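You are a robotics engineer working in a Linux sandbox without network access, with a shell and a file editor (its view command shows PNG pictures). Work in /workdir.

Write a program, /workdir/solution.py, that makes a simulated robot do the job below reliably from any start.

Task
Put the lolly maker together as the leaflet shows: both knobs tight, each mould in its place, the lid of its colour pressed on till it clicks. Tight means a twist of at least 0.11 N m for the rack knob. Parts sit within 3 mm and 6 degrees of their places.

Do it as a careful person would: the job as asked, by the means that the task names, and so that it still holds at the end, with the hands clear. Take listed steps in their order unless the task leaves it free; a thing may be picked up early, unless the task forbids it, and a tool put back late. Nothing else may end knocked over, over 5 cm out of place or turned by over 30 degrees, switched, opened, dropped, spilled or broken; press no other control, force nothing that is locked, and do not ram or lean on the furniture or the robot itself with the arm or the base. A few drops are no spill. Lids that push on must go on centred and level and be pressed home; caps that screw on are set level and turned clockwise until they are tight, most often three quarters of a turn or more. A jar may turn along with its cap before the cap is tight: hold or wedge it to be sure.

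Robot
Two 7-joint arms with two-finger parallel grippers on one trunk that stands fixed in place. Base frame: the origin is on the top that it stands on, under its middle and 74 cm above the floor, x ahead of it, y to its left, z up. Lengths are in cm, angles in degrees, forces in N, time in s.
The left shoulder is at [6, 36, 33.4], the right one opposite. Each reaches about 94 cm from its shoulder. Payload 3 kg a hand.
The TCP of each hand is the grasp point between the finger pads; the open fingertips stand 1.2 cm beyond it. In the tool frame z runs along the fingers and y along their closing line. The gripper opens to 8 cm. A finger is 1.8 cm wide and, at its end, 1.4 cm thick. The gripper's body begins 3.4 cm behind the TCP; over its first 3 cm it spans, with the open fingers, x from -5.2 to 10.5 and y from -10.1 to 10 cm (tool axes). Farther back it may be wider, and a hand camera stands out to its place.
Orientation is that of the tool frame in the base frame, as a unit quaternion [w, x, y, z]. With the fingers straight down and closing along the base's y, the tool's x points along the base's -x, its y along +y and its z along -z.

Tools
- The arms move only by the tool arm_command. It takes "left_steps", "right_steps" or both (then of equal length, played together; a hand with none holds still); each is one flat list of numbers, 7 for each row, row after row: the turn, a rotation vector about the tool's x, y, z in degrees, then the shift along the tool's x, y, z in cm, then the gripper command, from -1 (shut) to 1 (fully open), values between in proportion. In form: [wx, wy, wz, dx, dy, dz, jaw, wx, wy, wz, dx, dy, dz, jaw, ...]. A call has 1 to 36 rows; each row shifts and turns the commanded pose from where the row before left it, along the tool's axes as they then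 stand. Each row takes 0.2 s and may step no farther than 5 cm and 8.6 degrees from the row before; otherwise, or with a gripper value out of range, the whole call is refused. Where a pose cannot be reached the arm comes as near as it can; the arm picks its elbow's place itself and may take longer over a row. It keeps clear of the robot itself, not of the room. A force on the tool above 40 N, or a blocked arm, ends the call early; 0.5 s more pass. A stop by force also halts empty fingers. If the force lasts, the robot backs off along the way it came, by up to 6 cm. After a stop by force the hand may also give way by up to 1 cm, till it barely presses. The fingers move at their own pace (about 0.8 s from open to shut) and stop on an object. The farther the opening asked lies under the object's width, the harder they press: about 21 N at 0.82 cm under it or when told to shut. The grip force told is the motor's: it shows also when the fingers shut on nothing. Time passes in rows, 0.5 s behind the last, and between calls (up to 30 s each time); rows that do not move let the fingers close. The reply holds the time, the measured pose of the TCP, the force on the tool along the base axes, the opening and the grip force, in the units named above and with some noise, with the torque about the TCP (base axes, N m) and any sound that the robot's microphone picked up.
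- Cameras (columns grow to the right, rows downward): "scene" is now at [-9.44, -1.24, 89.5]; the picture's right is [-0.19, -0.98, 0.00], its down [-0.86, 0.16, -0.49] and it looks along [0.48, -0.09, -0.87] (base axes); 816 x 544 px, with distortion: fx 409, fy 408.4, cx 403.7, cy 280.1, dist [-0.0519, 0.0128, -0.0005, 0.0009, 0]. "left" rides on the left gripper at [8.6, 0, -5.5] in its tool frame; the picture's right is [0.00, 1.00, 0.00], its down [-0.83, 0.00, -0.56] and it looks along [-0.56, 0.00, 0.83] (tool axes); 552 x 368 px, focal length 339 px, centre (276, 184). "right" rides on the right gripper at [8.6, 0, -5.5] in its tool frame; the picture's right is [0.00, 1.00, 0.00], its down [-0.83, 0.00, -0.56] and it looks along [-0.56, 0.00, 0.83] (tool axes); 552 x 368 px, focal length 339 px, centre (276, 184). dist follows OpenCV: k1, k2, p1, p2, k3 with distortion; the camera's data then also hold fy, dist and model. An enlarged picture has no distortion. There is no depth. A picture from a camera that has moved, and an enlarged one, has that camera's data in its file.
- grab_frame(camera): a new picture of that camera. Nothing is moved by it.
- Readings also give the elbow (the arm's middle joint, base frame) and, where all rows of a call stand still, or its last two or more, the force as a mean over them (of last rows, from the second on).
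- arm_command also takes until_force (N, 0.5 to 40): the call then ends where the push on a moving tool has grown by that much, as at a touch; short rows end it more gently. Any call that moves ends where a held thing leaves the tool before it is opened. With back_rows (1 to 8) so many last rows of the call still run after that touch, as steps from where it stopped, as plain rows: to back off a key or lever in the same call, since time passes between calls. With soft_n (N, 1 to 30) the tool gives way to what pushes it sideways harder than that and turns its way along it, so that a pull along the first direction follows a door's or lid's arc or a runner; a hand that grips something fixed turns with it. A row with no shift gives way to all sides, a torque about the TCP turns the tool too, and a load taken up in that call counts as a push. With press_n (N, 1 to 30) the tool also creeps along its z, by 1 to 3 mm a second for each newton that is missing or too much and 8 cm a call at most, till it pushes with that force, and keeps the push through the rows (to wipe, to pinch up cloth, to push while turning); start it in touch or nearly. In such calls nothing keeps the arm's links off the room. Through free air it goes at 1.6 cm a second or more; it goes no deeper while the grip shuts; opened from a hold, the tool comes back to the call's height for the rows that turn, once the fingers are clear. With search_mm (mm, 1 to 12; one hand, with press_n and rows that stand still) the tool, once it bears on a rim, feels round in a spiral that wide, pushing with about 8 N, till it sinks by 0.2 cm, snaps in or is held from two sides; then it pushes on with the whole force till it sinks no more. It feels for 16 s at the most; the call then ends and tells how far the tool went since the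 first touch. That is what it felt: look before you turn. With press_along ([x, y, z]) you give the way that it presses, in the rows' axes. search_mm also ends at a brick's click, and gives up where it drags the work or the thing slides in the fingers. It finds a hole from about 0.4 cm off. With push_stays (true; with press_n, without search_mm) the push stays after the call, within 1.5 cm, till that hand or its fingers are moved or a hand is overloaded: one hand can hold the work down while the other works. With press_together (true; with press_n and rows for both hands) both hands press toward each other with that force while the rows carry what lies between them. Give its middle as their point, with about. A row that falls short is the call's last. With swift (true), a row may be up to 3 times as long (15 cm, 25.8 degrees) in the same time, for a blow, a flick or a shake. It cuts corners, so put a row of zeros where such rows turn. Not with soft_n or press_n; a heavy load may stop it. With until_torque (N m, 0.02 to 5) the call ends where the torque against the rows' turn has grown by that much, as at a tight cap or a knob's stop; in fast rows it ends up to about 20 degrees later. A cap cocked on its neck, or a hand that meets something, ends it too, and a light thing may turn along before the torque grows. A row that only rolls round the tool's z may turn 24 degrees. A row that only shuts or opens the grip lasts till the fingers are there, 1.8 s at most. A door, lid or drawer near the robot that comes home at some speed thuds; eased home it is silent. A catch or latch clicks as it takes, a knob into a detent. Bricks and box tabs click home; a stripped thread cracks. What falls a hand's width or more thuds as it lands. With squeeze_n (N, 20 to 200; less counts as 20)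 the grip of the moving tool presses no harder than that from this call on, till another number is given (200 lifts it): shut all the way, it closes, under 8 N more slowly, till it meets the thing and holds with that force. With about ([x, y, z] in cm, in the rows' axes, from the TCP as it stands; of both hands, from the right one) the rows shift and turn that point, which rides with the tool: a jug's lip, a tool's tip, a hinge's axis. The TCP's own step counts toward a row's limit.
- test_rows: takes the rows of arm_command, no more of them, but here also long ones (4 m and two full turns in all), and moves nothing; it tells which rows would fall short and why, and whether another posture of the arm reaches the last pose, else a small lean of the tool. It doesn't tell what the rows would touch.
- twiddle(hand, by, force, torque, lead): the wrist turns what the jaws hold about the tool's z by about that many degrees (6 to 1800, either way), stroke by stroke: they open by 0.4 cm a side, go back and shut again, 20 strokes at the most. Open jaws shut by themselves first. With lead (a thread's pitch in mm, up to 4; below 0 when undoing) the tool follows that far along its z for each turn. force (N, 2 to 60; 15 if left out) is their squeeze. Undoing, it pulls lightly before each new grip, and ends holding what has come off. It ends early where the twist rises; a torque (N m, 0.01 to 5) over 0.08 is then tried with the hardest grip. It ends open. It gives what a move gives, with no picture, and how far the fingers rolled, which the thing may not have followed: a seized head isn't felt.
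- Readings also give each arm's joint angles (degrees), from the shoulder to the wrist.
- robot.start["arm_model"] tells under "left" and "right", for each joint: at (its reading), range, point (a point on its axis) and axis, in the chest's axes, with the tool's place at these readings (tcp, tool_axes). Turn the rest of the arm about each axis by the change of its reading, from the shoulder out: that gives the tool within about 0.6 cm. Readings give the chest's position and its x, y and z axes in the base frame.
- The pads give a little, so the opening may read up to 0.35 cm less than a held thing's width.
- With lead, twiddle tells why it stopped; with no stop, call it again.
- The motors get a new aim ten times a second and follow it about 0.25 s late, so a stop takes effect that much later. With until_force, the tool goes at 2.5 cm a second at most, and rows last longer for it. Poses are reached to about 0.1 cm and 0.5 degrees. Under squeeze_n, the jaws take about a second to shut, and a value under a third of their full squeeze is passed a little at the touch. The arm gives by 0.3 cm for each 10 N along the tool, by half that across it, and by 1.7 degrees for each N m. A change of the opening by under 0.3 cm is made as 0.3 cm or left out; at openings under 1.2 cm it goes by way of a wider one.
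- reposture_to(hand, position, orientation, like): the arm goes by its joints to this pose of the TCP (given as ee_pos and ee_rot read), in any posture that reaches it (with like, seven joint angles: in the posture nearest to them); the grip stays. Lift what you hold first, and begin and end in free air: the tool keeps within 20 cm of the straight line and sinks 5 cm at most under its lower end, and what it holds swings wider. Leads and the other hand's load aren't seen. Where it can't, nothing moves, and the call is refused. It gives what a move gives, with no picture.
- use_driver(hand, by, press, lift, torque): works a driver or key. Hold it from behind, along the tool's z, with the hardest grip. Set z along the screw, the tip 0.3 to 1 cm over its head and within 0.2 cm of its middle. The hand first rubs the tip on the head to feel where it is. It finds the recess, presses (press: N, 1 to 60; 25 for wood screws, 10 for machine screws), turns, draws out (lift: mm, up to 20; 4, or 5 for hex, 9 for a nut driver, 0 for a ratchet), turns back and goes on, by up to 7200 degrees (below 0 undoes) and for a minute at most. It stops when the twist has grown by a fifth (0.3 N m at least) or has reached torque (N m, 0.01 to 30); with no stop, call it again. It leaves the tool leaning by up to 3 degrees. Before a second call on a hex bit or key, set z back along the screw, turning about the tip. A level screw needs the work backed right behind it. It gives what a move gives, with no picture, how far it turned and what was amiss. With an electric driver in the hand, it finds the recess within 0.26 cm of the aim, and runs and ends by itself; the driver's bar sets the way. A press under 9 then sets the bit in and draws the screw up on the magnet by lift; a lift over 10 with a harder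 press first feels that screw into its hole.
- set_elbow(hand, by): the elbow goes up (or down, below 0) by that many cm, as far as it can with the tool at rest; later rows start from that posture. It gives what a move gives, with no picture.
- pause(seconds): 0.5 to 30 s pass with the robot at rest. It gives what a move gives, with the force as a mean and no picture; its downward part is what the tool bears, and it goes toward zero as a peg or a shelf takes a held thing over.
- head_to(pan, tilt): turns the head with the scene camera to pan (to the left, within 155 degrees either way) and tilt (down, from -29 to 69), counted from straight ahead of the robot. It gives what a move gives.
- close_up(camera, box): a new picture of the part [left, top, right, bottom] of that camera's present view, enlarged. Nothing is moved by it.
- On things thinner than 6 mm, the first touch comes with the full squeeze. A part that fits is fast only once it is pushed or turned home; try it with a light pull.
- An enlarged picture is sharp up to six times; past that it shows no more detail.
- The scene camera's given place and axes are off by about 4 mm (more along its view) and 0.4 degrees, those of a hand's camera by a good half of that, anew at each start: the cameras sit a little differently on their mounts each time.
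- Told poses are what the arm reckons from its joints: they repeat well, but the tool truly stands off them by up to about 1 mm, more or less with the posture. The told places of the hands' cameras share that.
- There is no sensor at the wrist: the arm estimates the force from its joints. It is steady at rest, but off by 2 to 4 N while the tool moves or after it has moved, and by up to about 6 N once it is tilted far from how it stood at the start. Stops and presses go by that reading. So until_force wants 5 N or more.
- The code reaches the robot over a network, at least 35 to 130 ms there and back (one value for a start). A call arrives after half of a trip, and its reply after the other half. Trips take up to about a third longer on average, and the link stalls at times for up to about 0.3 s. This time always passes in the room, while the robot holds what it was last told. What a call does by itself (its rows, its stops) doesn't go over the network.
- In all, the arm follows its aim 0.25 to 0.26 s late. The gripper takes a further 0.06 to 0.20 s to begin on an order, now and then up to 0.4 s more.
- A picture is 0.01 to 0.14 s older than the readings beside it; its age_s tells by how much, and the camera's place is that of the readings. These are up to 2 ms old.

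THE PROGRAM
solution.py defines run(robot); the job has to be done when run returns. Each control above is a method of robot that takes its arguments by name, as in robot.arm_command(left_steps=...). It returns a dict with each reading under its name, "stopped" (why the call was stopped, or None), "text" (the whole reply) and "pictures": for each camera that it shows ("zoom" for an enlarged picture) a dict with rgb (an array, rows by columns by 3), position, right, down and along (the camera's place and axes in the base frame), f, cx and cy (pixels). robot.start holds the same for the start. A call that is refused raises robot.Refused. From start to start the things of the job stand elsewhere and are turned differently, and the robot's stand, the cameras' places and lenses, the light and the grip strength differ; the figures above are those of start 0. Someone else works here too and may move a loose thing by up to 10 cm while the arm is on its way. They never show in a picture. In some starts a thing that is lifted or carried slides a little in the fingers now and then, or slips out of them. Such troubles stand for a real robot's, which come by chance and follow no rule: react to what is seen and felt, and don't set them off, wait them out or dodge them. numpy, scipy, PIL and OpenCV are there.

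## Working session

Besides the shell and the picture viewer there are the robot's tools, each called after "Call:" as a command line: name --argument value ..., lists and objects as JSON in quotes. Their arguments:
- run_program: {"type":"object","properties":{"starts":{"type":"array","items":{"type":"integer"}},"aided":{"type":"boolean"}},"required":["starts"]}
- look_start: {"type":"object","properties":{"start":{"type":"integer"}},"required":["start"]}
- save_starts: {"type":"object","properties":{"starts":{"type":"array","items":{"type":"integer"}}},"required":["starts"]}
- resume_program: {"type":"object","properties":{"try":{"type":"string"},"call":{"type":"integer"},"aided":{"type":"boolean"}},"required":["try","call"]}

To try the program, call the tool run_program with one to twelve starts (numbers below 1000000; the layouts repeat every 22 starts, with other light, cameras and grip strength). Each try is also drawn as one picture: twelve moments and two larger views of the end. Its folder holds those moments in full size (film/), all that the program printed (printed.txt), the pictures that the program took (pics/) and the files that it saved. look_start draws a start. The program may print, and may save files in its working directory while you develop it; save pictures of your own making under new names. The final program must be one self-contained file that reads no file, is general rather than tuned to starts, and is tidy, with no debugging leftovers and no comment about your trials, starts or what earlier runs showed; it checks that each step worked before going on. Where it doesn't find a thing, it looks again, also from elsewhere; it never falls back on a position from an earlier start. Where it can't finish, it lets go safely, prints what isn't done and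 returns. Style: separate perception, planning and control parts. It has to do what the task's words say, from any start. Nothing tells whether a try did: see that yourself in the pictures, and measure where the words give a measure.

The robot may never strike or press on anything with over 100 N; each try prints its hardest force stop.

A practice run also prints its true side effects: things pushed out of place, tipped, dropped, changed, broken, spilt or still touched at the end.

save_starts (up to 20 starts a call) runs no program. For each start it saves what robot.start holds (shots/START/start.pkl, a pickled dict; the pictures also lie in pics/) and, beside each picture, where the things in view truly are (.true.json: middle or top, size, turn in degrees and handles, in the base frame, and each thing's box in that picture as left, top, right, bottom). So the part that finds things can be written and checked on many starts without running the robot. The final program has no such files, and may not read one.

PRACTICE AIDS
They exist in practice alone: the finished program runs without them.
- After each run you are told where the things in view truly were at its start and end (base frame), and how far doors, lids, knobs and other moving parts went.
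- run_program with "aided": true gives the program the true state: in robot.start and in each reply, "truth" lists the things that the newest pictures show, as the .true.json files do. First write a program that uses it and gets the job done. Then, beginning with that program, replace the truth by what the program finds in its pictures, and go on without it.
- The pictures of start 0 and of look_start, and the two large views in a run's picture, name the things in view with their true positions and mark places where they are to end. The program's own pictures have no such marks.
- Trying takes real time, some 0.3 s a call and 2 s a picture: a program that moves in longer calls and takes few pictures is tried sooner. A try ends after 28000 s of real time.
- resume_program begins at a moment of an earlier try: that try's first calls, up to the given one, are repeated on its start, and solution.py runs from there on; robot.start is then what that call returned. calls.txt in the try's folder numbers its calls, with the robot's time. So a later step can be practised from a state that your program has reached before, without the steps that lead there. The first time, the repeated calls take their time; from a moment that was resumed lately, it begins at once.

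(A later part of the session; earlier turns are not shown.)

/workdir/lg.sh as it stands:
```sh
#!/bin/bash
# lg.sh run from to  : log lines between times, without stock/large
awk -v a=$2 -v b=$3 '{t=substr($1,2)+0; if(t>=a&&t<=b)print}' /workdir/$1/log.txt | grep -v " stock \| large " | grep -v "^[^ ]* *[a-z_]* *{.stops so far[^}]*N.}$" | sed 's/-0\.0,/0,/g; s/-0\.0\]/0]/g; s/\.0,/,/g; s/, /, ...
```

```bash
cd /workdir; for s in 151 154 187; do echo == $s; grep -n "PRESS\|OFFSET\|SABOTAGE\|searched\|stand\b.*\(moved\|shift\)" runs/036_start$s/log.txt | cut -c1-300; done; cat src/45_handler.py
```

```text
== 151
59:[218] SABOTAGE [65.18, 36.56, 1.21] 164.01 ('left', -150, np.float64(20.716080713085635))
89:[270] SABOTAGE [59.26, 43.49, 1.05] 180.0 ('left', -135, np.float64(18.27629698357094))
118:[334] SABOTAGE [83.05, 23.45, 1.85] 180.0 ('left', 180, np.float64(22.85414742283869))
148:[404] SABOTAGE DONE
162:[431] OFFSET [-0.09, 0.1, 0.0]
168:[455] PRESS 17.1 
169:[455]   searched [0.11, 0.37, 0.6] force [-6.6, 0.5, 8.6] 
218:[554] OFFSET [-0.11, -0.09, 0.0]
224:[578] PRESS 17.2 
225:[578]   searched [-0.1, -0.2, 0.29] force [4.2, 1.1, 2.9] 
== 154
57:[223] SABOTAGE [77.96, 12.19, 1.85] 180.0 ('left', -135, np.float64(18.763691699868257))
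86:[281] SABOTAGE [44.11, 18.25, 1.27] 89.95 ('left', -90, np.float64(23.049064072428113))
114:[333] SABOTAGE [80.27, 17.82, 1.85] 180.0 ('left', -135, np.float64(20.72958290364614))
209:[493] OFFSET [0.22, 0.03, 0.0]
229:[531] OFFSET [0.22, 0.06, 0.0]
235:[554] PRESS 17.0 
236:[554]   searched [0.16, 0.29, 0.49] force [-5.5, 0.1, 11.3] 
== 187
59:[252] SABOTAGE [69.05, -0.7, 1.06] 180.0 ('right', -135, np.float64(18.56804892505949))
88:[328] SABOTAGE [53.39, 32.85, 1.25] 89.61 ('left', -45, np.float64(21.626930776086922))
117:[389] SABOTAGE [81.33, 10.64, 1.05] 180.0 ('left', 150, np.float64(20.569847208406912))
146:[442] SABOTAGE DONE
160:[482] OFFSET [0.11, -0.02, 0.0]
166:[494] PRESS 3.9 
167:[494]   searched [-0.19, 0.13, -0.28] force [-0.3, 1.1, 1.9] 
295:[761] OFFSET [-0.11, 0.06, 0.0]
301:[786] PRESS 17.2 
302:[786]   searched [-0.07, -0.26, 0.66] force [1.5, 5.4, 4.5] 
353:[889] OFFSET [0.21, 0.04, 0.0]
359:[900] PRESS 3.2 
360:[900]   searched [-0.09, 0.12, 0.64] force [-0.8, 0.7, 2.3] 


# ======================================================================
# The job: handling the things
# ======================================================================

# For each kind: how far over its seat it first meets anything, may be let go, and may be seen to sit afterwards.
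ENTRY = {"rack": STUD_TOP - POST_TOP, "knob": STUD_TOP - RACK_TOP, "mould": RACK_TOP - PLATE_TOP, "lid": 0.7}
SLACK = {"rack": 0.35, "knob": 0.85, "mould": 0.25, "lid": 0.45}
HIGHEST = {"rack": 0.6, "knob": 1.5, "mould": 0.45, "lid": 0.9}
NUDGES = [(0, 0, 0), *circle(0.17, 0, 6)[[0, 3, 1, 4, 2, 5]]]
SWING, NOTCH, MOST_STROKES = 140, 18, 13    # the wrist swings so far either way to turn a knob, notch by notch
TRIAL_LIFT = 3.4    # lifted by this much, a lid's stick is still in its mould and the mould still in the rack


class Handler:
    """Picks things up, passes them on, puts them in their places, screws and presses."""

    def __init__(self, scout, planner):
        self.scout, self.planner = scout, planner
        self.eyes, self.motion, self.arms, self.world = scout.eyes, scout.motion, scout.arms, scout.world
        self.exits = {}    # for each hand that is down among the things, the shift that takes it out again
        self.grips, self.openings = {}, {}

    def hover(self, reach):
        """Travels to where the straight way to a pose begins, and comes to rest there."""
        self.motion.go(reach.hand, reach.q)
        self.openings[reach.hand] = reach.gap
        if reach.hand in self.world.held:
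            self.arms.rest(reach.hand)
        else:
            self.arms.set_gap(reach.hand, reach.gap)

    def advance(self, hand, goal, way, force=7.0):
        """Goes straight in to the goal, or until it is stopped twice at one place; returns how far it stopped short."""
        arms, step, short = self.arms, 0.5, np.inf
        self.exits.setdefault(hand, (way, arms.pose(hand).p @ way))
        while True:
            stopped = arms.move(hand, goal, step, until_force=force)
            self.motion.check_grip(hand)
            if not stopped:
                arms.settle(hand, goal, 0.08, 0.5)
            step, before, short = 0.25, short, norm(goal.p - arms.pose(hand).p)
            log("  advance", hand, "short", goal.p - arms.pose(hand).p, "force", arms.force(hand))  #DEV
            if not stopped or short < 0.35 or short > before - 0.3:
                return short

    def enter(self, hand, goal, way):
        """Brings an empty hand to the goal."""
        self.exits[hand] = way, self.arms.pose(hand).p @ way
        self.arms.move(hand, goal.shifted(way * min(5.0, (self.arms.pose(hand).p - goal.p) @ way)), 1.5)
        if self.advance(hand, goal, way) > 0.4:
            raise Trouble(f"the {hand} hand is stopped on its way in")

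    def withdraw(self, hand):
        if hand in self.exits:
            way, level = self.exits.pop(hand)
            pose = self.arms.pose(hand)
            rise = max(level - pose.p @ way, 0.1)
            rows = self.arms.rows_to(hand, pose.shifted(min(rise, 2.0) * way), 0.5)
            rows += self.arms.rows_to(hand, pose.shifted(rise * way), 1.3, pose.shifted(min(rise, 2.0) * way))
            self.arms.play(hand, rows)
            self.motion.check_grip(hand)

    def let_go(self, hand, gap):
        self.world.held.pop(hand, None)
        self.arms.set_gap(hand, gap)
        self.withdraw(hand)

    def clear(self, hand):
        """Takes a hand out from among the things; an empty one opens first."""
        self.motion.check_grip(hand)
        if hand in self.exits and hand not in self.world.held:
            self.arms.set_gap(hand, self.openings[hand])
        self.withdraw(hand)

    def close_on(self, hand, width, thing):
        """Shuts the fingers on a thing; a part of the stand that turns out not to be there is forgotten."""
        self.arms.set_gap(hand, 0)
        gap = self.arms.gap(hand)
        log("  closed", hand, "gap", gap, "for", width, "force", self.arms.force(hand))  #DEV
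        if gap < width / 2 and thing in self.world.mounted:
            self.world.mounted.remove(thing)
        if not max(width - 0.55, EMPTY) < gap < width + 0.7:
            self.clear(hand)
            raise Trouble(f"the {hand} hand has missed the {thing}")

    def take(self, thing, reach):
        """Closes on a thing where the reach has it, and notes it as held."""
        hand, grip = reach.hand, reach.grip
        self.enter(hand, reach.tool, reach.way)
        self.close_on(hand, grip.width, thing)
        self.grips[hand] = grip
        self.world.held[hand] = replace(thing, pose=grip.holds, views=())

    def pick(self, thing, reach, seat, shunned):
        """Lifts a loose thing and returns the hand that holds it."""
        for tries_left in (2, 1, 0):
            log("pick", thing, thing.centre, "tilt", thing.pose.tilt, reach.hand, reach.grip.use, reach.grip.lean, reach.grip.width, reach.gap, "cost", reach.cost, reach.q)  #DEV
            self.motion.park(other_hand(reach.hand))
            self.hover(reach)
            site, before = thing.pose.local(reach.tool.p), thing
            thing = self.scout.confirm(before, reach.hand, len(shunned) < 2)
            site = thing.pose(site if thing.kind == "rack" else site * Z) - before.pose(site if thing.kind == "rack" else site * Z)
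            turned = norm(rotvec(before.pose.R.T @ thing.pose.R)) if thing.kind == "rack" else angle_between(thing.pose.axis, before.pose.axis)
            if not tries_left or (norm(site) < 0.35 and turned < (1.5 if thing.kind == "rack" else 4)):
                break
            reach = self.planner.pick(thing, seat, shunned)
            if not reach:
                raise Trouble(f"there is no grip on the {thing}")
        self.take(thing, replace(reach, tool=reach.tool.shifted(site)))
        self.world.loose.remove(thing)
        self.withdraw(reach.hand)
        _TAG[0] = "held"  #DEV
        self.scout.check_held(reach.hand, [self.eyes.look(reach.hand)])
        return reach.hand

    def pass_over(self, giver):
        """Passes a thing to the other hand; False if there is no way to."""
        world, arms, taker = self.world, self.arms, other_hand(giver)
        q = self.planner.meeting(giver)
        if q is None:
            return False
        self.motion.park(taker)
        self.motion.go(giver, q)
        arms.rest(giver)
        _TAG[0] = "pass"  #DEV
        self.scout.check_held(giver, [self.eyes.look(giver)])
        for tries_left in (1, 0):
            reach = self.planner.take_over(giver, arms.joints(giver))
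            if not reach:
                return False
            log("pass", arms.pose(giver).p, arms.joints(giver), reach.tool.p, reach.q, reach.cost)  #DEV
            self.hover(reach)
            self.motion.check_grip(giver)
            before = world.in_hand(giver, arms.pose(giver))
            self.scout.check_held(giver, [self.eyes.look(giver), self.eyes.look(taker, before.centre, 18)])
            thing = world.in_hand(giver, arms.pose(giver))
            if not tries_left or angle_between(thing.pose.axis, before.pose.axis) < 6:
                break
        rot = swing(reach.tool.axis, -thing.pose.axis) @ reach.tool.R
        self.grips[giver] = replace(self.grips[giver], use=MOVE)    # should the other hand miss it, it is put down
        self.take(thing, replace(reach, tool=Pose(thing.pose(reach.grip.tool.p), rot), way=thing.pose.axis))
        tool = arms.pose(giver)
        self.exits[giver] = -tool.axis, 7 - tool.p @ tool.axis
        self.let_go(giver, arms.gap(giver) + 2.4)
        self.withdraw(taker)
        return True

    def set_down(self, hand):
        """Puts a held thing on a free part of the table and returns it as it was let go."""
        arms = self.arms
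        reach = self.planner.set_down(hand, self.world.held[hand], self.grips[hand].width)
        if not reach:
            raise Trouble(f"there is no room to put the {self.world.held[hand]} down")
        log("set down", hand, reach.tool.p)  #DEV
        self.motion.park(other_hand(hand))
        self.hover(reach)
        self.advance(hand, reach.tool, Z, force=5.0)
        thing = self.world.in_hand(hand, arms.pose(hand))
        self.let_go(hand, reach.gap)
        return thing

    def aim(self, hand, seat):
        """Looks, and returns the tool pose that puts the held thing in its seat, turned as it is now."""
        world = self.world
        _TAG[0] = "aim"  #DEV
        view = self.eyes.look(hand)
        self.motion.check_grip(hand)
        self.scout.check_stand(view)
        self.scout.check_held(hand, [view])
        thing, target = world.in_hand(hand, self.arms.pose(hand)), world.stand.pose @ seat
        if thing.kind == "rack":
            target = target @ flat_pose(0, 0, 0, 180 * (thing.pose.R[:, 0] @ target.R[:, 0] < 0))
        else:
            target = Pose(target.p, swing(thing.pose.axis, Z) @ thing.pose.R)
        return tool_for(world.held[hand], target)

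    def sight_stand(self, thing, reach, seat):
        """Looks at the stand from where the hand will bring a thing that is going to block its view."""
        placing = self.planner.place(reach.hand, thing.at(reach.grip.holds), seat, reach.grip.width, thing)
        if placing:
            self.motion.park(other_hand(reach.hand))
            self.hover(placing)
            _TAG[0] = "sight"  #DEV
            self.scout.check_stand(self.eyes.look(reach.hand))

    def place(self, hand, seat):
        """Puts the held thing in its seat and lets go; False if it cannot go there with this grip."""
        world, arms = self.world, self.arms
        for _ in range(3):
            reach = self.planner.place(hand, world.held[hand], seat, self.grips[hand].width)
            if not reach:
                return False
            log("place", hand, reach.tool.p, "tilt", 180 - reach.tool.tilt, reach.gap, "cost", reach.cost, reach.q)  #DEV
            self.motion.park(other_hand(hand))
            self.hover(reach)
            goal = self.aim(hand, seat)
            if norm(goal.p - reach.tool.p) < 0.8 and norm(rotvec(goal.R.T @ reach.tool.R)) < 6:
                break
        self.put_in(hand, seat, goal, reach.gap)
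        return True

    def put_in(self, hand, seat, goal, gap):
        """Lowers the held thing into its seat, presses it on if it is a lid, lets go and checks it."""
        thing, clicks = replace(self.world.held[hand], pose=seat), self.arms.clicks
        self.lower(hand, seat, goal)
        if thing.kind == "lid" and not thing.fast:
            self.press(hand, clicks)
        self.let_go(hand, gap)
        thing.fast |= thing.kind in ("rack", "mould") or (thing.kind == "lid" and self.arms.clicks > clicks)
        height = self.scout.check_seated(thing, hand)
        if height > HIGHEST[thing.kind] or (thing.kind == "knob" and height < KNOB_LOWEST):
            raise Trouble(f"the {thing} does not sit at the right height")
        self.world.mounted.append(thing)

    def lower(self, hand, seat, goal):
        """Lowers the held thing into its seat, with a fresh look just over it and small shifts if it sticks.

        A thing that may have caught is never lifted out again, for the stand would come with it.
        """
        arms, kind = self.arms, self.world.held[hand].kind
        over = (ENTRY[kind] + 0.7) * Z
        self.exits.setdefault(hand, (Z, arms.pose(hand).p[2]))
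        arms.move(hand, Pose((*goal.p[:2], arms.pose(hand).p[2]), goal.R), 1.0)
        if self.advance(hand, goal.shifted(over), Z) > 0.5:
            raise Trouble(f"the {kind} meets something over its place")
        goal, start = self.aim(hand, seat), over
        for nudge in NUDGES[:3 if kind == "knob" else None]:
            arms.settle(hand, goal.shifted(start + nudge))
            height = self.sink(hand, goal.shifted(nudge), SLACK[kind])
            if kind == "knob" and height > SLACK[kind]:
                arms.press(hand, 8, search_mm=3)
                height = arms.pose(hand).p[2] - goal.p[2]
                log("  searched", arms.pose(hand).p - goal.p, "force", arms.force(hand), arms.reply["text"][:0])  #DEV
            if height < SLACK[kind]:
                return
            start = (height + 0.35) * Z
        if kind != "knob" and height > ENTRY[kind] - 0.3:
            raise Trouble(f"the {kind} does not go into its place")

    def sink(self, hand, goal, slack):
        """Goes down to the goal, or until the held thing bears on something twice at one height; returns that height."""
        arms, heights = self.arms, [np.inf]
        while len(heights) < 5:
            pose = arms.pose(hand)
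            near = Pose((*goal.p[:2], min(goal.p[2] + slack + 0.55, pose.p[2] - 0.05)), goal.R)
            rows = arms.rows_to(hand, near, 0.35) + arms.rows_to(hand, goal.shifted(-0.1 * Z), 0.12, near)
            arms.play(hand, rows, until_force=5.5)
            self.motion.check_grip(hand)
            heights.append(arms.pose(hand).p[2] - goal.p[2])
            log("  sunk", arms.pose(hand).p - goal.p, "force", arms.force(hand))  #DEV
            if heights[-1] < slack or heights[-1] > heights[-2] - 0.15:
                break
        return heights[-1]

    def press(self, hand, clicks):
        """Presses down, ever harder until there has been a click."""
        arms = self.arms
        for force in (12, 20, 30):
            arms.press(hand, force)
            log("  press", force, arms.pose(hand).p, arms.force(hand))  #DEV
            if arms.clicks > clicks:
                break

    def reseat(self, lid):
        """Lifts a lid that has not clicked a little way: either its mould comes along, or it is pressed on afresh."""
        world, arms = self.world, self.arms
        at, seat = lid.pose((0, 0, 2.2)), lid.pose
        reach = cheapest(self.planner.at_stand(hand, at, range(0, 360, 15), 3.4) for hand in HANDS)
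        if not reach:
            raise Trouble(f"there is no way to the {lid}")
        hand = reach.hand
        self.motion.park(other_hand(hand))
        self.grasp_stand(reach, at, 1.45, lid)
        world.mounted.remove(lid)
        world.held[hand] = lid.at(arms.pose(hand).inverse() @ world.stand.pose @ seat)
        self.grips[hand] = Grip(PLACE, world.held[hand].pose.inverse(), 1.45, reach.gap, 0.0)
        arms.move(hand, arms.pose(hand).shifted(TRIAL_LIFT * Z), 0.5)
        goal = self.aim(hand, seat)
        world.held[hand].fast = self.scout.is_lifted(world.seated("mould", seat.shifted(-MOULD_HEIGHT * Z)), hand)
        self.put_in(hand, seat, goal, reach.gap)
        if not world.seated("lid", seat).fast:
            raise Trouble(f"the {lid} does not click")

    def grasp_stand(self, reach, at, width, thing):
        """Closes a hand on a part of the stand."""
        self.hover(reach)
        _TAG[0] = "grasp"  #DEV
        self.scout.check_stand(self.eyes.look(reach.hand))
        self.enter(reach.hand, Pose(self.world.stand.pose(at), reach.tool.R), Z)
        self.close_on(reach.hand, width, thing)

    def screw(self, knob):
        """Screws a knob down until it is tight, while the other hand holds the stand by the far end."""
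        world, arms = self.world, self.arms
        at = knob.pose((0, 0, FINGERTIP + 0.65))    # the turning fingers have to stay well over the rack
        far = vec(-knob.pose.p[0], 0, POST_TOP + 0.55)
        hold = self.planner.to_hold(far, at)
        if not hold:
            raise Trouble("the stand cannot be held")
        holder, hand = hold.hand, other_hand(hold.hand)
        self.motion.park(hand)
        self.grasp_stand(hold, far, KNOB_WIDTH, world.stand)
        reach = self.planner.to_knob(hand, at, arms.joints(holder))
        if not reach:
            self.motion.barred[holder].append(hold.q)
            raise Trouble("there is no way to the knob")
        log("screw", hand, reach.q, hold.q)  #DEV
        self.grasp_stand(reach, at, KNOB_WIDTH, knob)
        tight = self.wind_down(hand, knob)
        self.let_go(hand, reach.gap if arms.gap(hand) > EMPTY else 0)
        height = self.scout.check_seated(knob, hand)
        knob.fast = bool(tight) and abs(height) < 0.35
        self.let_go(holder, hold.gap)
        if tight is False and height < -0.1:
            print("A knob lies on the rack and turns freely, so it is upside down.")
            world.mounted.remove(knob)
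            world.loose.append(turned_over(world.on_stand(knob.at(knob.pose.shifted(-KNOB_CHAMFER * Z)))))
        elif not knob.fast:
            raise Trouble("the knob is not down and tight")

    def wind_down(self, hand, knob):
        """Turns the gripped knob: True once it is tight, False if it goes on turning freely, None if the grip is lost.

        The wrist feels twist too coarsely to tell when it is tight. But when the knob's corners prise
        the shut fingers apart, the twist is well over what is asked for. The stroke ends there,
        since a knob that goes on slipping walks out of the pads; a fresh grip confirms it.
        """
        arms, middle, prised = self.arms, self.arms.pose(hand).p, 0
        for _ in range(MOST_STROKES):
            arms.set_gap(hand, KNOB_WIDTH + 1.3)
            arms.roll(hand, -KNOB_FACET * ((arms.rolled(hand) + SWING) // KNOB_FACET))
            tool = arms.pose(hand)
            arms.settle(hand, Pose(middle, swing(tool.axis, -Z) @ tool.R), 0.08, 0.6)
            self.grip_flats(hand, knob)
            least = arms.gap(hand)
            for _ in np.arange(arms.rolled(hand), SWING, NOTCH):
                if arms.roll(hand, NOTCH) or arms.gap(hand) < KNOB_FLATS - 0.2:
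                    return None
                log("    rolled", arms.gap(hand), arms.pose(hand).p - middle, arms.force(hand), arms.force(other_hand(hand)), arms.reply[hand + "_torque"][2], arms.joints(hand).round())  #DEV
                least = min(least, arms.gap(hand))
                if arms.gap(hand) > least + 0.09:
                    prised += 1
                    break
            else:
                prised = 0
            if prised == 2:
                return True
        return False

    def grip_flats(self, hand, knob):
        """Shuts the fingers on two flats of a knob; the opening tells how far they are off, but not which way."""
        arms, off = self.arms, 0.0
        self.close_on(hand, KNOB_WIDTH, knob)
        for other_way in (False, True) * 2:
            if arms.gap(hand) < KNOB_FLATS + 0.05:
                break
            off = -2 * off if other_way else KNOB_FACET / 2 - np.degrees(np.arccos(min(arms.gap(hand) / KNOB_WIDTH, 1)))
            arms.set_gap(hand, KNOB_WIDTH + 1.0)
            arms.roll(hand, off)
            self.close_on(hand, KNOB_WIDTH, knob)
```

```bash
cd /workdir; ./lg.sh runs/036_start151 405 620 220; echo; ./lg.sh runs/036_start154 480 640 220
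```

```text
[414] confirm knob [41.27,13.67,0.75] shift 0.01 sup 1.0 1.0 share 0.32
[414] joint [41.28,13.66,0.75] tilt 0.0 sup 0.99
[418] advance left short [0.05,-0.01,-0.03] force [-0.3,-0.5,0.1]
[420] closed left gap 2.6 for 2.64 force [-0.3,-0.5,0.1]
[423] held [0.03,0,0.01] [0.02,0.16,0] sup 0.79 0.49 gap 2.6
[423] STEP the left knob
[423] place left [41.14,-3.91,6.37] tilt 8.16 4.04 cost 1.21 [-13.31,35.41,63.28,123.08,-36.1,54.04,-135.63]
[427] stand [0.02,0.05,0] 0.01 sup 0.97 0.38
[427] held [0.01,0,-0.02] [0.01,0.01,0.0] sup 0.93 0.58 gap 2.6
[431] advance left short [-0.02,0.04,0.01] force [0.3,-0.7,-1.3]
[431] stand [0.01,0.01,0.0] 0.04 sup 0.89 0.3
[431] held [0.01,0,-0.01] [0.03,0.2,0] sup 0.94 0.59 gap 2.6
[431] OFFSET [-0.09,0.1,0.0]
[437] STOP row 8 (left hand): force 
[437] sunk [0.07,-0.08,1.14] force [-0.6,-1,0.6]
[438] STOP row 4 (left hand): force 
[438] sunk [0.03,-0.04,1.14] force [0.9,-0.2,-1.2]
[455] {'the left tool went since the first touch': [0.09,0.41,-0.52]}
[455] PRESS 17.1 
[455] searched [0.11,0.37,0.6] force [-6.6,0.5,8.6] 
[460] stand [0.6,-0.38,-0.01] -6.75 sup 0.86 0.37
[460] seated knob [0.04,-0.01,0.6] tilt 0.46 sup 1.0 0.83
[460] STEP the left knob
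[460] STEP the right knob
[460] pick knob [59.09,43.67,1.29] tilt 90.23 left move -45 2.64 4.84 cost 19.96 [-19.98,24.6,-0.93,117.74,47.56,65.88,38.95]
[468] confirm knob [59.09,43.67,1.29] shift 0.02 sup 1.0 1.0 share 0.79
[468] joint [59.09,43.67,1.31] tilt 90.86 sup 1.0
[473] advance left short [0,-0.05,0.04] force [-1.2,-2.2,-1.3]
[474] closed left gap 2.46 for 2.64 force [0,-3.1,-0.3]
[477] held [-0.02,0,-0.03] [0.02,-0.28,-0.02] sup 0.97 0.44 gap 2.46
[477] STEP the right knob
[477] set down left [59.21,43.95,1.7]
[494] advance left short [-0.01,0.02,-0.02] force [-1.1,-1,-1.0]
[518] stand [0.05,-0.06,0.0] 0.06 sup 0.96 0.84
[518] mounted 2 loose 13
[518] STEP the right knob
[518] pick knob [59.23,43.78,0.75] tilt 0.0 left place 0 2.64 4.84 cost 3.29 [37.86,22.97,-45.36,128.76,26.94,37.79,39.42]
[532] confirm knob [59.23,43.78,0.75] shift 0.02 sup 1.0 1.0 share 0.85
[532] joint [59.22,43.75,0.76] tilt 0.0 sup 1.0
[539] advance left short [0.02,0.02,0] force [0.2,0.5,-1.8]
[540] closed left gap 2.65 for 2.64 force [-0.5,0.4,-0.7]
[544] held [-0.03,0,-0.15] [0,0.65,0.01] sup 0.89 0.46 gap 2.65
[544] STEP the right knob
[544] place left [58.7,9.1,6.21] tilt 0.65 4.04 cost 0.96 [45.01,23.34,-18.2,118.49,10.49,39.25,40.23]
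[549] stand [-0.07,-0.04,-0.01] -0.2 sup 0.98 0.23
[549] held [0,0,-0.02] [0.01,0.32,0.01] sup 0.95 0.47 gap 2.65
[554] advance left short [-0.03,-0.06,0] force [0,-0.6,2.5]
[554] stand [0,-0.01,-0.01] 0.13 sup 0.97 0.22
[554] held [0.01,0,-0.01] [-0.04,-0.01,0.0] sup 0.92 0.47 gap 2.65
[554] OFFSET [-0.11,-0.09,0.0]
[560] STOP row 8 (left hand): force 
[560] sunk [0.05,0.05,1.0] force [-0.7,1.6,0.6]
[561] STOP row 3 (left hand): force 
[561] sunk [-0.02,0.03,1.02] force [0.1,2.1,1.0]
[578] {'the left tool went since the first touch': [-0.14,-0.22,-0.72]}
[578] PRESS 17.2 
[578] searched [-0.1,-0.2,0.29] force [4.2,1.1,2.9] 
[582] stand [-0.76,0.71,-0.01] -6.69 sup 0.93 0.24
[582] seated knob [-0.04,0.03,0.62] tilt 0.13 sup 0.96 0.87
[582] STEP the right knob

[481] held [-0.02,0,-0.04] [-0.02,0.52,0.0] sup 1.0 0.61 gap 2.65
[481] STEP the left knob
[481] place left [38.21,-6.66,6.21] tilt 0.52 4.04 cost 1.58 [-9.06,31.23,61.9,127.77,-40.35,44.48,-119.81]
[488] stand [-0.05,0.07,-0.01] -0.14 sup 0.97 0.4
[488] held [-0.03,0,-0.04] [0,0.28,0] sup 0.92 0.6 gap 2.65
[493] advance left short [-0.03,0.02,0.05] force [1.1,0.2,-0.3]
[493] stand [0.02,0.01,-0.01] 0.07 sup 0.99 0.31
[493] held [-0.02,0,-0.01] [0,-0.07,0] sup 0.93 0.61 gap 2.65
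[493] OFFSET [0.22,0.03,0.0]
[500] STOP row 10 (left hand): force 
[500] sunk [-0.08,0.03,0.64] force [1.5,0.7,0.7]
[503] stand [0.09,0.1,0.0] -0.19 sup 0.9 0.41
[503] seated knob [0.02,-0.01,0.71] tilt 0.07 sup 0.96 0.82
[503] STEP the left knob
[503] STEP the right knob
[503] pick knob [44.16,18.28,0.75] tilt 0.0 left place 0 2.64 4.84 cost 3.69 [-56.09,3.12,79.88,152.51,-6.75,27.1,-163.24]
[510] confirm knob [44.16,18.28,0.75] shift 0.01 sup 1.0 1.0 share 0.85
[510] joint [44.19,18.28,0.76] tilt 0.0 sup 0.97
[518] advance left short [-0.01,-0.03,0.07] force [1.6,0.2,-0.6]
[520] closed left gap 2.6 for 2.64 force [1.4,-0.2,-0.6]
[523] held [0.04,0,-0.1] [-0.02,0.1,0.0] sup 0.88 0.58 gap 2.6
[523] STEP the right knob
[523] place left [54.84,7.33,6.2] tilt 0.11 4.04 cost 1.29 [-18.07,28.66,49.2,122.22,-32.22,42.96,-153.3]
[527] stand [-0.07,-0.06,0] 0.13 sup 0.99 0.62
[527] held [-0.01,0,-0.01] [0,0.18,0.0] sup 0.88 0.58 gap 2.6
[531] advance left short [0.05,0.02,-0.04] force [1.5,0.6,0.6]
[531] stand [0,-0.03,0.0] 0.0 sup 0.92 0.29
[531] held [-0.01,0,0] [-0.01,0.03,0.0] sup 0.87 0.53 gap 2.6
[531] OFFSET [0.22,0.06,0.0]
[536] STOP row 7 (left hand): force 
[536] sunk [0.01,0.01,1.07] force [1.6,0.3,1.2]
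[537] STOP row 4 (left hand): force 
[537] sunk [-0.01,0.01,1.06] force [1.4,0.5,0.9]
[554] {'the left tool went since the first touch': [0.17,0.28,-0.55]}
[554] PRESS 17.0 
[554] searched [0.16,0.29,0.49] force [-5.5,0.1,11.3] 
[559] stand [-0.15,0.16,0.0] 0.85 sup 0.06 0.59
[559] TROUBLE the stand is not where it was 
[598] stand [-0.06,0.1,0] 1.55 sup 0.07 0.73
[598] mounted 2 loose 13
[598] STEP the right knob
[638] stand [0.05,0.01,-0.01] -0.11 sup 0.89 0.74
[638] mounted 3 loose 12
[638] AUDIT []
```

```bash
cd /workdir; cat runs/036_start160/printed.txt; tail -30 runs/036_start160/log.txt | cut -c1-220; tail -3 runs/036_start160/calls.txt | cut -c1-200; cat runs/036_start157/printed.txt runs/036_start168/printed.txt runs/036_start187/printed.txt
```

```text
Trouble with the right knob: no knob for it is to be found.
Trouble with the right knob: no knob for it is to be found.
[499]   stock red lid [73.91, 19.4, 3.15] tilt 114.15 head 23.94
[499]   stock yellow lid [81.89, 9.71, 2.38] tilt 114.99 head -168.93
[499]   stock green mould [52.5, -9.34, 3.3] tilt 0.0 head 21.19
[499] mounted 2 loose 12
[499] missing 1 sweep False [[46.63, 1.76, 0.0]]
[510]   stand [-0.16, 0.04, -0.01] 0.07 sup 0.95 0.8
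[510]   large holders [71.66, 22.25, 0.0] 45.0 0.38999998569488525 -> [71.45, 22.56, 0.0] 44.93 0.84 0.47
[510]   large holders [65.16, 28.75, 0.0] -135.0 0.30000001192092896 -> [65.45, 28.6, -0.0] -135.05 0.24 0.3
[510]   large tray [26.66, -22.25, 0.0] 45.0 0.5099999904632568 -> [26.68, -21.93, 0.0] 44.87 0.96 0.94
[510]   stock holders [71.4, 22.57, 0.01] tilt 0.0 head 45.01
[510]   stock tray [71.4, 22.57, 0.01] tilt 0.0 head 45.01
[510]   stock tray [26.88, -21.93, 0.02] tilt 0.0 head 44.94
[510]   stock red mould [30.17, -22.72, 4.1] tilt 0.0 head 0.18
[510]   stock red lid [66.09, 27.84, 5.49] tilt 0.0 head 0.84
[510]   stock red mould [38.96, -31.08, 3.3] tilt 0.0 head 71.11
[510]   stock yellow mould [36.78, -25.35, 4.11] tilt 0.0 head 0.9
[510]   stock yellow mould [48.63, -16.48, 3.3] tilt 0.0 head 157.12
[510]   stock yellow lid [76.66, 27.85, 5.48] tilt 0.0 head 177.8
[510]   stock green lid [65.5, 41.64, 2.29] tilt 114.78 head 53.94
[510]   stock green lid [71.38, 33.12, 5.44] tilt 0.0 head 24.5
[510]   stock green mould [18.64, -39.87, 3.3] tilt 0.0 head -11.55
[510]   stock red lid [73.91, 19.4, 3.15] tilt 114.15 head 23.94
[510]   stock yellow lid [81.89, 9.71, 2.38] tilt 114.99 head -168.93
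[510]   stock green mould [52.51, -9.34, 3.3] tilt 0.0 head 13.77
[510] mounted 2 loose 12
[510] missing 1 sweep True [[18.16, -35.75, 0.0], [43.16, 39.25, 0.0], [58.16, 59.25, 0.0], [83.95, 34.51, 0.0], [18.5, 40.25, 0.0], [34.83, 57.91, 0.0], [30.85, -23.83, 0.0], [74.32, 13.48, 0.0], [8.62, 13.34, 0.0], [73
[628]   stand [0.05, -0.01, -0.0] 0.03 sup 0.92 0.66
[628]   large holders [71.16, 22.25, 0.0] 45.0 0.5299999713897705 -> [71.39, 22.53, 0.0] 45.02 0.95 0.3
[628]   large holders [65.66, 28.25, 0.0] -135.0 0.38999998569488525 -> [66.06, 27.81, 0.0] -134.98 0.37 0.25
[628]   large tray [27.16, -21.75, 0.0] 45.0 0.6800000071525574 -> [26.93, -21.9, 0.02] 44.93 0.91 0.78
403 626.7 s reposture_to
404 627.5 s arm_command
405 627.6 s grab_frame
Trouble with the left knob: the left hand is stopped on its way in.
Trouble with the left knob: the left hand is stopped on its way in.
Trouble with the right knob: the left hand is stopped on its way in.
Trouble with the right knob: the left hand is stopped on its way in.
Trouble with the right knob: the left hand is stopped on its way in.
The lolly maker is put together.
Trouble with the right knob: the left hand is stopped on its way in.
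Trouble with the right knob: the knob slipped out of the left hand.
A knob lies on the rack and turns freely, so it is upside down.
The lolly maker is put together.
A knob lies on the rack and turns freely, so it is upside down.
The lolly maker is put together.
```

```bash
cd /workdir; cat src/40_scout.py src/50_job.py
```

```text
# ======================================================================
# The job: looking round
# ======================================================================

class Scout:
    """Moves the cameras about and keeps the world up to date."""

    def __init__(self, eyes, motion):
        self.eyes, self.motion, self.arms, self.world = eyes, motion, motion.arms, motion.world
        self.plan = None

    def look_from(self, hand, poses, costs, at=None, width=None):
        """A view from the easiest of the tool poses, as a list that is empty if none can be reached."""
        self.motion.park(other_hand(hand))
        for _, q in self.motion.choices(hand, poses, costs)[:8:3]:
            try:
                self.motion.go(hand, q)
            except Trouble as trouble:
                print(f"Looking from elsewhere: {trouble}.")
                continue
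            self.arms.rest(hand)
            return [self.eyes.look(hand, at, width)]
        return []

    def handiest(self, point, distance):
        def cost(hand):
            choices = self.motion.choices(hand, *viewpoints(point, distance, [], solids_of(self.world.standing)))
            return (choices[0][0] if choices else 99) + 200 * (hand in self.world.held)
        return min(HANDS, key=cost)

    def look_round(self, point, distance, count, earlier=(), hand=None):
        """Views of a point from different sides."""
        hand, views = hand or self.handiest(point, distance), []
        for _ in range(count):
            views += self.look_from(hand, *viewpoints(point, distance, [*earlier, *views], solids_of(self.world.standing)))
        return views

    def look_over(self, spots, distance, count, earlier=()):
        spots = [spot + 2.5 * Z for spot in spots]
        order = sorted(((self.handiest(spot, distance), spot) for spot in spots), key=lambda entry: (entry[0], entry[1][1]))
        return [view for hand, spot in order
                for view in self.look_round(spot, distance, count, views_of(spot, earlier), hand)]

    def overview(self):
        for hand in HANDS:
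            self.motion.park(hand)
        return self.eyes.look("scene")

    def get_bearings(self):
        """Finds the table, the leaflet and the stand, calibrates the cameras and reads the leaflet."""
        world = self.world
        _TAG[0] = "wide"  #DEV
        views = [self.overview()]
        world.table = Table(views[0])
        guess = find_large("leaflet", views, world.table)
        if guess:
            views += self.look_round((guess.thing.pose @ LEAFLET_FACE)((0, LEAFLET_SIZE[1] / 2, 0)), 50, 2)
        for spacing in (None, 30):
            if spacing:
                views += self.look_over(world.table.grid(spacing, 8), 52, 1)
            leaflet = find_large("leaflet", views, world.table)
            stand = leaflet and find_large("stand", views, world.table, [leaflet.thing])
            if stand and stand.good and leaflet.support > 0.35:
                break
        if not stand:
            raise Trouble("the leaflet or the stand is not to be found")
        log("leaflet", leaflet.thing.pose.p, leaflet.thing.pose.yaw, leaflet.support, "stand", stand.thing.pose.p, stand.thing.pose.yaw, stand.support)  #DEV
        world.leaflet, world.stand, world.ceiling = leaflet.thing, stand.thing, CLUTTER_TOP
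        world.backdrop = world.table.beyond(world.leaflet.pose.R[:, 1])
        _TAG[0] = "cal"  #DEV
        views = self.calibrate("left") + self.calibrate("right")
        self.calibrate_scene()
        _TAG[0] = "leaflet"  #DEV
        self.find_front(views)
        self.read_leaflet()

    def calibrate(self, hand):
        """Learns how a hand's camera sits on its mount, from views of the stand on several sides."""
        world, camera = self.world, self.eyes.cameras[hand]
        for _ in range(3):
            middle, yaw = world.stand.pose.p, world.stand.pose.yaw
            views = []
            for heading, elevation, distance, aside in ((45, 56, 28, 9), (45, 56, 28, -9), (110, 50, 28, 0),
                                                        (200, 80, 36, 0), (290, 54, 27, 0)):
                poses = [viewing(middle + aside * direction(yaw + 135), yaw + heading + more, elevation, distance + farther)
                         for more in (0, -20, 20) for farther in (0, 4, 8)]
                views += self.look_from(hand, poses, np.arange(len(poses)) * 0.7, middle, 36)
            found = fit(world.stand, views, (3, 3, 0.05, 0.05, 0.05, 40), (1.2, 0.8, 0.5, 0.3, 0.2, 0.12, 0.1), learn=camera)
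            log("calibrated", hand, len(views), found.thing.pose.p, found.thing.pose.yaw, found.support, camera.mount.p, rotvec(camera.mount.R))  #DEV
            if found.support > 0.8 and len(views) > 3:
                self.put_stand(found.thing.pose)
                camera.slack = 0.07
                return views
            camera.mount = Pose()
            self.find_stand([self.overview()])
        return views

    def calibrate_scene(self):
        self.overview()
        view, stand = self.eyes.look("scene", self.world.stand.centre, 40), self.world.stand
        found = fit(stand, [view], (0.03,) * 6, (2.6, 1.8, 1.2, 0.8, 0.5, 0.3, 0.2), learn=view.camera)
        log("scene", view.camera.mount.p, rotvec(view.camera.mount.R), found.support)  #DEV
        if found.good:
            view.camera.slack = 0.25
        else:
            view.camera.mount = Pose()

    def put_stand(self, pose):
        """Notes where the stand is; its front is taken to face much as before."""
        before = self.world.stand.pose.yaw
        self.world.stand = self.world.stand.at(flat_pose(*pose.p[:2], 0, before + (pose.yaw - before + 90) % 180 - 90))

    def fit_stand(self, views):
        world = self.world
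        held = [world.in_hand(hand, self.arms.pose(hand)) for hand in world.held]
        found = fit(world.stand, views, (0.6, 0.6, 0.02, 0.01, 0.01, 3), around=world.loose + held, attached=world.mounted)
        log("  stand", found.thing.pose.p - world.stand.pose.p, found.thing.pose.yaw - world.stand.pose.yaw, "sup", found.support, found.seen)  #DEV
        return found

    def check_stand(self, view):
        """Corrects the stand's place from a hand's view; if that is blocked, the scene camera tells if it has moved."""
        stand, found = self.world.stand, self.fit_stand([view])
        if found.seen > 0.1:
            moved = found.support < min(0.1 + found.seen, 0.4)
            if not moved:
                self.put_stand(found.thing.pose)
        else:
            found = self.fit_stand([self.eyes.look("scene", stand.centre, 40)])
            moved = found.seen > 0.2 and (found.support < 0.3 or norm(found.thing.centre - stand.centre) > 0.6)
        if moved:
            raise Trouble("the stand is not where it was")

    def find_stand(self, views):
        """Finds the stand, wherever it has got to."""
        world, has_rack = self.world, self.world.has_rack
        found = self.fit_stand(views_of(world.stand.centre, views))
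        if found.support < 0.5:
            found = find_large("rack" if has_rack else "stand", views, world.table, [world.leaflet], (POST_TOP * has_rack,))
        if found:
            self.put_stand(found.thing.pose)

    def find_front(self, views):
        """Turns the stand's frame so that its front, the side with the blue stripe, faces along -y."""
        world = self.world
        side = stripe_side(world.stand, views)
        for hand, heading in itertools.product(HANDS, (90, 270)):
            if side:
                break
            middle, yaw = world.stand.pose.p, world.stand.pose.yaw
            views += self.look_from(hand, [viewing(middle, yaw + heading, 38, d) for d in (28, 34, 40)], (0, 1, 2), middle, 28)
            side = stripe_side(world.stand, views)
        if not side:
            side = -np.sign(world.leaflet.pose.R[:, 1] @ world.stand.pose.R[:, 1])
            print("The stand's stripe does not show; its front is taken to face the way the leaflet does.")
        if side > 0:
            world.stand = world.stand.at(world.stand.pose @ flat_pose(0, 0, 0, 180))

    def read_leaflet(self):
        world = self.world
        left, right, bottom, top = PLAN_PANEL
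        for hand, distance in itertools.product(HANDS[::-1], (36, 46)):
            panel = (world.leaflet.pose @ LEAFLET_FACE)(((left + right) / 2, (bottom + top) / 2, 0))
            ways = [(aside, elevation) for aside in (0, -25, 25) for elevation in (45, 55, 65)]
            poses = [viewing(panel, world.leaflet.pose.yaw + 90 + aside, elevation, distance) for aside, elevation in ways]
            for view in self.look_from(hand, poses, np.arange(len(ways)) * 0.2):
                found = fit(world.leaflet, [view], (1, 1, 0.02, 0.01, 0.01, 2), (1.2, 0.8, 0.5, 0.3))
                self.plan = read_plan(self.eyes.look(hand, panel, 24), found.thing)
                log("plan", self.plan, found.support, found.thing.pose.p, found.thing.pose.yaw)  #DEV
                if self.plan:
                    return
        raise Trouble("the leaflet cannot be read")

    def missing(self):
        """How many of the job's things are not accounted for."""
        wanted = {("rack", None): 1, ("knob", None): len(STUDS)}
        wanted.update({(kind, colour): self.plan.count(colour) for kind in ("mould", "lid") for colour in COLOURS})
        return sum(max(number - self.world.count(*key), 0) for key, number in wanted.items())

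    def lacks_knob_on_rack(self):
        """Whether a knob is missing that might be on the rack, where its colour does not give it away."""
        return self.world.has_rack and self.world.count("knob") < len(STUDS)

    def survey(self, doubtful=(), thorough=False):
        """Looks at the doubtful places and wherever something new shows; if thorough, all over the table too."""
        world = self.world
        _TAG[0] = "survey"  #DEV
        views = [view for point in doubtful for view in self.look_round(point, 24, 2)]
        wide = self.overview()
        places = coloured_places(wide, world.table, world.others())
        extent = np.vstack([places, world.stand.centre, *(thing.centre for thing in world.loose)])
        scene = self.eyes.look("scene", (extent.min(0) + extent.max(0)) / 2, 1.1 * norm(np.ptp(extent, axis=0)) + 20)
        views = [scene] + views + self.look_over(spots_covering(places, 12), 32, 2, views)
        self.take_stock(views)
        for sweep in (False, True, False)[:3 if thorough else 1]:
            if self.missing():
                if sweep:
                    spots = spots_covering(unseen_places(views, world.table, world.standing), 13)
                else:
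                    spots = spots_covering(np.vstack([coloured_places(view, world.table, world.others()) for view in views]), 9)[:4]
                    spots += [world.stand.centre] * self.lacks_knob_on_rack()
                log("missing", self.missing(), "sweep", sweep, np.array(spots))  #DEV
                views += self.look_over(spots, 38 if sweep else 26, 1 if sweep else 2, views)
                self.take_stock(views)

    def take_stock(self, views):
        """Renews the world from views of the table."""
        world = self.world
        self.find_stand(views)
        self.find_fixtures(views)
        world.mounted = [thing for thing in world.mounted if not is_gone(world.on_stand(thing), views)]
        racks = [thing for thing in world.loose if thing.kind == "rack"]
        remembered = [thing for thing in world.loose if thing not in racks and not (thing.kind == "knob" and world.is_on_stand(thing))]
        world.loose = []
        if not world.count("rack"):
            found = find_large("rack", views, world.table, [world.leaflet], (0.0, 1.8, POST_TOP))
            world.loose = [refine(found.thing, views_of(found.thing.centre, views), (), (1, 1, 1, 5, 5, 5)).thing] if found else racks
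        world.loose += find_parts(views, world.table, world.others(), remembered)
        for knob in knobs_on_rack(world.stand, views) if self.lacks_knob_on_rack() else ():
            if all(norm(knob.centre - other.centre) > 2 for other in world.others() if other.kind == "knob"):
                world.loose.append(knob)
        for t in world.fixtures + world.loose: log("  stock", t, t.centre, "tilt", t.pose.tilt, "head", heading_of(t.pose.axis) if t.pose.tilt > 10 else t.pose.yaw)  #DEV
        log("mounted", len(world.mounted), "loose", len(world.loose))  #DEV

    def find_fixtures(self, views):
        """Finds the lids' holders on their tray, and the other tray; those that the views show badly stay as they were."""
        world, fixtures = self.world, []
        for k, kind in enumerate(("holders", "tray")):
            found = find_large(kind, views, world.table, [world.leaflet, *fixtures])
            before = world.fixtures[2 * k:2 * k + 1]
            if found and not (before and (not found.good or norm(found.thing.centre - before[0].centre) < 1.5)):
                before = [found.thing]
            fixtures += [piece for thing in before for piece in (thing, *(other.at(thing.pose) for other in ATTACHED.get(kind, ())))]
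        world.fixtures = fixtures

    def confirm(self, thing, hand, strict):
        """Looks at a loose thing from the hand that is about to take it, and returns it as it is now known."""
        world = self.world
        _TAG[0] = "confirm"  #DEV
        view = self.eyes.look(hand, thing.centre, 34 if thing.kind == "rack" else 18)
        around = world.others(thing)
        alone = fit(thing, [view], (0.5, 0.5, 0.5, 5, 5, 5), around=around)
        shift = norm(np.cross(alone.thing.centre - thing.centre, unit(thing.centre - view.pose.p)))
        log("  confirm", thing, thing.centre, "shift", shift, "sup", alone.support, alone.seen, "share", explained(thing, [view], [evidence(view, thing.colour)])[1])  #DEV
        if is_gone(alone.thing, [view]) or (strict and alone.seen > 0.25 and (shift > 0.6 or alone.support < 0.45)):
            raise Trouble(f"the {thing} is not where it was")
        found = refine(thing, [view, *thing.views[:3]], around, (0.5, 0.5, 0.5, 8, 8, 8))
        log("     joint", found.thing.centre, "tilt", found.thing.pose.tilt, "sup", found.support)  #DEV
        if found.support < 0.3:
            return thing
        world.loose[world.loose.index(thing)] = found.thing
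        return found.thing

    def check_held(self, hand, views):
        """Corrects how the thing lies in the hand."""
        world, tool = self.world, self.arms.pose(hand)
        thing = world.in_hand(hand, tool)
        found = find_held(thing, tool, views, world.others())
        log("  held", tool.local(found.thing.centre) - tool.local(thing.centre), rotvec(tool.R.T @ found.thing.pose.R @ thing.pose.R.T @ tool.R), "sup", found.support, found.seen, "gap", self.arms.gap(hand))  #DEV
        if found.support > 0.4:
            world.held[hand] = thing.at(tool.inverse() @ found.thing.pose)

    def check_seated(self, thing, hand):
        """Looks at a thing of the stand from a hand above it, and returns how high over its place it is."""
        world = self.world
        _TAG[0] = "seated"  #DEV
        view = self.eyes.look(hand)
        self.check_stand(view)
        expected = world.on_stand(thing)
        around = world.loose + [world.stand] + [world.on_stand(other) for other in world.mounted if other is not thing]
        freedom = (0.3, 0.3, 1, 3, 3, 3) if thing.kind == "rack" else UPRIGHT_ON_STAND
        found = max((fit(expected.at(expected.pose.shifted(height * Z)), [view], freedom, around=around)
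                     for height in ((0, THREAD_START) if thing.kind == "knob" else (0,))), key=lambda found: found.support)
        log("  seated", thing, found.thing.centre - expected.centre, "tilt", found.thing.pose.tilt, "sup", found.support, found.seen)  #DEV
        if is_gone(found.thing, [view]) or (found.seen > 0.2 and found.support < 0.3) or found.thing.pose.tilt > 3:
            raise Trouble(f"the {thing} does not sit in its place")
        return found.thing.centre[2] - expected.centre[2]

    def is_lifted(self, mould, hand):
        """Whether a mould has come up with the lid that the hand has lifted."""
        _TAG[0] = "lifted"  #DEV
        return not shows_mouth(self.world.on_stand(mould), self.world.in_hand(hand, self.arms.pose(hand)), self.eyes.look(hand))


# ======================================================================
# The job: the leaflet's steps
# ======================================================================

@dataclass(eq=False)
class Step:
    kind: str
    colour: str
    seat: Pose      # in the stand's frame
    name: str
    failures: int = 0
    shunned: list = field(default_factory=list)    # the tool poses of grips that came to nothing

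    def takes(self, thing):
        return (thing.kind, thing.colour) == (self.kind, self.colour)


def leaflet_steps(plan):
    places = [f"{row} {column}" for row in ("back", "front") for column in ("left", "middle", "right")]
    steps = [Step("rack", "blue", Pose((0, 0, POST_TOP)), "the rack")]
    steps += [Step("knob", "blue", Pose((*stud, RACK_TOP)), f"the {side} knob") for stud, side in zip(STUDS, ("left", "right"))]
    for kind, z in (("mould", PLATE_TOP), ("lid", PLATE_TOP + MOULD_HEIGHT)):
        steps += [Step(kind, colour, Pose((*seat, z)), f"the {colour} {kind} at the {place}")
                  for colour, seat, place in zip(plan, SEATS, places)]
    return steps


class Job:
    PATIENCE = 10    # failures allowed in one step

    def __init__(self, robot):
        self.arms, self.world = Arms(robot), World()
        self.motion = Motion(self.arms, self.world)
        self.scout, self.planner = Scout(Eyes(self.arms), self.motion), Planner(self.motion)
        self.handler = Handler(self.scout, self.planner)
        self.steps, self.doubtful = [], None

    def left_to_do(self):
        seated = [self.world.seated(step.kind, step.seat) for step in self.steps]
        return [step for step, thing in zip(self.steps, seated) if not (thing and thing.fast)]

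    def run(self):
        self.scout.get_bearings()
        self.steps = leaflet_steps(self.scout.plan)
        self.survey()
        for _ in range(3):
            if not self.work_through():
                return
            _TAG[0] = "audit"  #DEV
            self.survey([self.world.stand.centre + 5 * Z])
            log("AUDIT", [step.name for step in self.left_to_do()])  #DEV

    def work_through(self):
        """Does the steps that are left, in their order; False if there are none, or if one keeps failing."""
        if not self.left_to_do():
            return False
        while self.left_to_do():
            step = self.left_to_do()[0]
            log("STEP", step.name)  #DEV
            try:
                self.work_on(step)
            except MISHAPS as trouble:
                print(f"Trouble with {step.name}: {trouble}.")
                log("TROUBLE", trouble, "" if isinstance(trouble, Trouble) else __import__("traceback").format_exc())  #DEV
                step.failures += 1
                if step.failures > self.PATIENCE:
                    return False
                self.recover(step)
        return True

    def work_on(self, step):
        """Takes one step a stage further."""
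        world, handler = self.world, self.handler
        seated, self.motion.leeway = world.seated(step.kind, step.seat), 0.0
        if world.held:
            self.deliver(step, next(iter(world.held)))
        elif seated:
            self.doubtful = world.on_stand(seated).centre
            (handler.screw if step.kind == "knob" else handler.reseat)(seated)
        else:
            self.fetch(step)

    def picks(self, step, things):
        """The ways to pick up a part for a step, or else something that is in the way: (thing, reach, seat)."""
        world, planner = self.world, self.planner

        def ways_to(candidates, seat):
            reaches = [(thing, planner.pick(thing, seat, step.shunned), seat) for thing in candidates]
            return [choice for choice in reaches if choice[1]]

        strays = ways_to([thing for thing in world.loose if world.is_on_stand(thing) and thing not in things], None)
        direct = strays or ways_to(things, step.seat)
        cost = min((reach.cost for _, reach, _ in direct), default=np.inf)
        if strays or cost < AWKWARD:
            return direct
        return ways_to([other for thing in things for other in planner.in_the_way(thing, cost - 1.5)], None) or direct

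    def fetch(self, step):
        """Makes the easiest of the picks for a step."""
        world = self.world
        things = [thing for thing in world.loose if step.takes(thing)]
        self.doubtful = things[0].centre if things else None
        for self.motion.leeway in (0.0, 1.2, 2.4, 3.6):
            choices = self.picks(step, things)
            if choices:
                break
        else:
            raise Trouble(f"there is no grip on any {step.kind} for it" if things else f"no {step.kind} for it is to be found")
        thing, reach, seat = min(choices, key=lambda choice: choice[1].cost - 30 * world.is_on_stand(choice[0]))
        if thing.kind == "rack" and seat:
            self.doubtful = world.stand.centre
            self.handler.sight_stand(thing, reach, seat)
        self.doubtful = thing.centre
        try:
            hand = self.handler.pick(thing, reach, seat, step.shunned)
        except Trouble:
            step.shunned.append(reach.tool)
            raise
        self.doubtful = None
        if seat is None:
            self.put_aside(step, hand)

    def deliver(self, step, hand):
        """Brings a held thing to its place, by way of the other hand or of the table if its grip asks for that."""
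        handler, held = self.handler, self.world.held[hand]
        use = handler.grips[hand].use if step.takes(held) else MOVE
        self.doubtful = self.world.stand.pose(step.seat.p)
        if not ((use == PLACE and handler.place(hand, step.seat)) or (use == PASS and handler.pass_over(hand))):
            self.put_aside(step, hand)

    def put_aside(self, step, hand):
        step.failures += 1
        thing = self.handler.set_down(hand)
        if thing.kind == "knob" and thing.pose.tilt > 170:    # looking round would not show which way up it is
            self.world.loose.append(thing)
        else:
            self.survey([thing.centre])
        if step.failures > self.PATIENCE:
            raise Trouble("the parts have been moved about too often")

    def clear_hands(self):
        for hand in HANDS:
            try:
                self.handler.clear(hand)
            except Trouble as trouble:
                print(f"While clearing the hands: {trouble}.")

    def survey(self, doubtful=(), thorough=False):
        """Looks round, and notes any loose part that turns out to sit in its place."""
        world = self.world
        self.scout.survey(doubtful, thorough)
        for step, thing in itertools.product(self.steps, list(world.loose)):
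            off = (world.stand.pose @ step.seat).local(thing.pose.p)
            if (step.takes(thing) and not world.seated(step.kind, step.seat) and thing.pose.tilt < 8
                    and norm(off[:2]) < 0.4 and abs(off[2]) < SLACK[step.kind] + 0.15):
                world.loose.remove(thing)
                world.mounted.append(Thing(step.kind, step.colour, step.seat, fast=step.kind in ("rack", "mould")))

    def recover(self, step):
        self.clear_hands()
        lost = not any(map(step.takes, [*self.world.loose, *self.world.held.values()])) and step.failures > 1
        try:
            self.survey([] if self.doubtful is None else [self.doubtful], lost)
        except MISHAPS as trouble:
            print(f"While looking round: {trouble}.")
            log("TROUBLE looking", trouble, "" if isinstance(trouble, Trouble) else __import__("traceback").format_exc())  #DEV

    def finish(self):
        """Puts down whatever is still held and takes the hands well clear."""
        self.clear_hands()
        for hand in HANDS:
            try:
                if hand in self.world.held:
                    self.handler.set_down(hand)
                self.motion.park(hand)
            except Trouble as trouble:
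                print(f"While finishing: {trouble}.")


def run(robot):
    job = Job(robot)
    _begin(robot, job)  #DEV
    try:
        job.run()
    except MISHAPS as trouble:
        print(f"Giving up: {trouble}.")
        log("GIVING UP", __import__("traceback").format_exc())  #DEV
    job.finish()
    left = [step.name for step in job.left_to_do()] if job.steps else ["the whole job"]
    print(f"Not done: {', '.join(left)}." if left else "The lolly maker is put together.")
```

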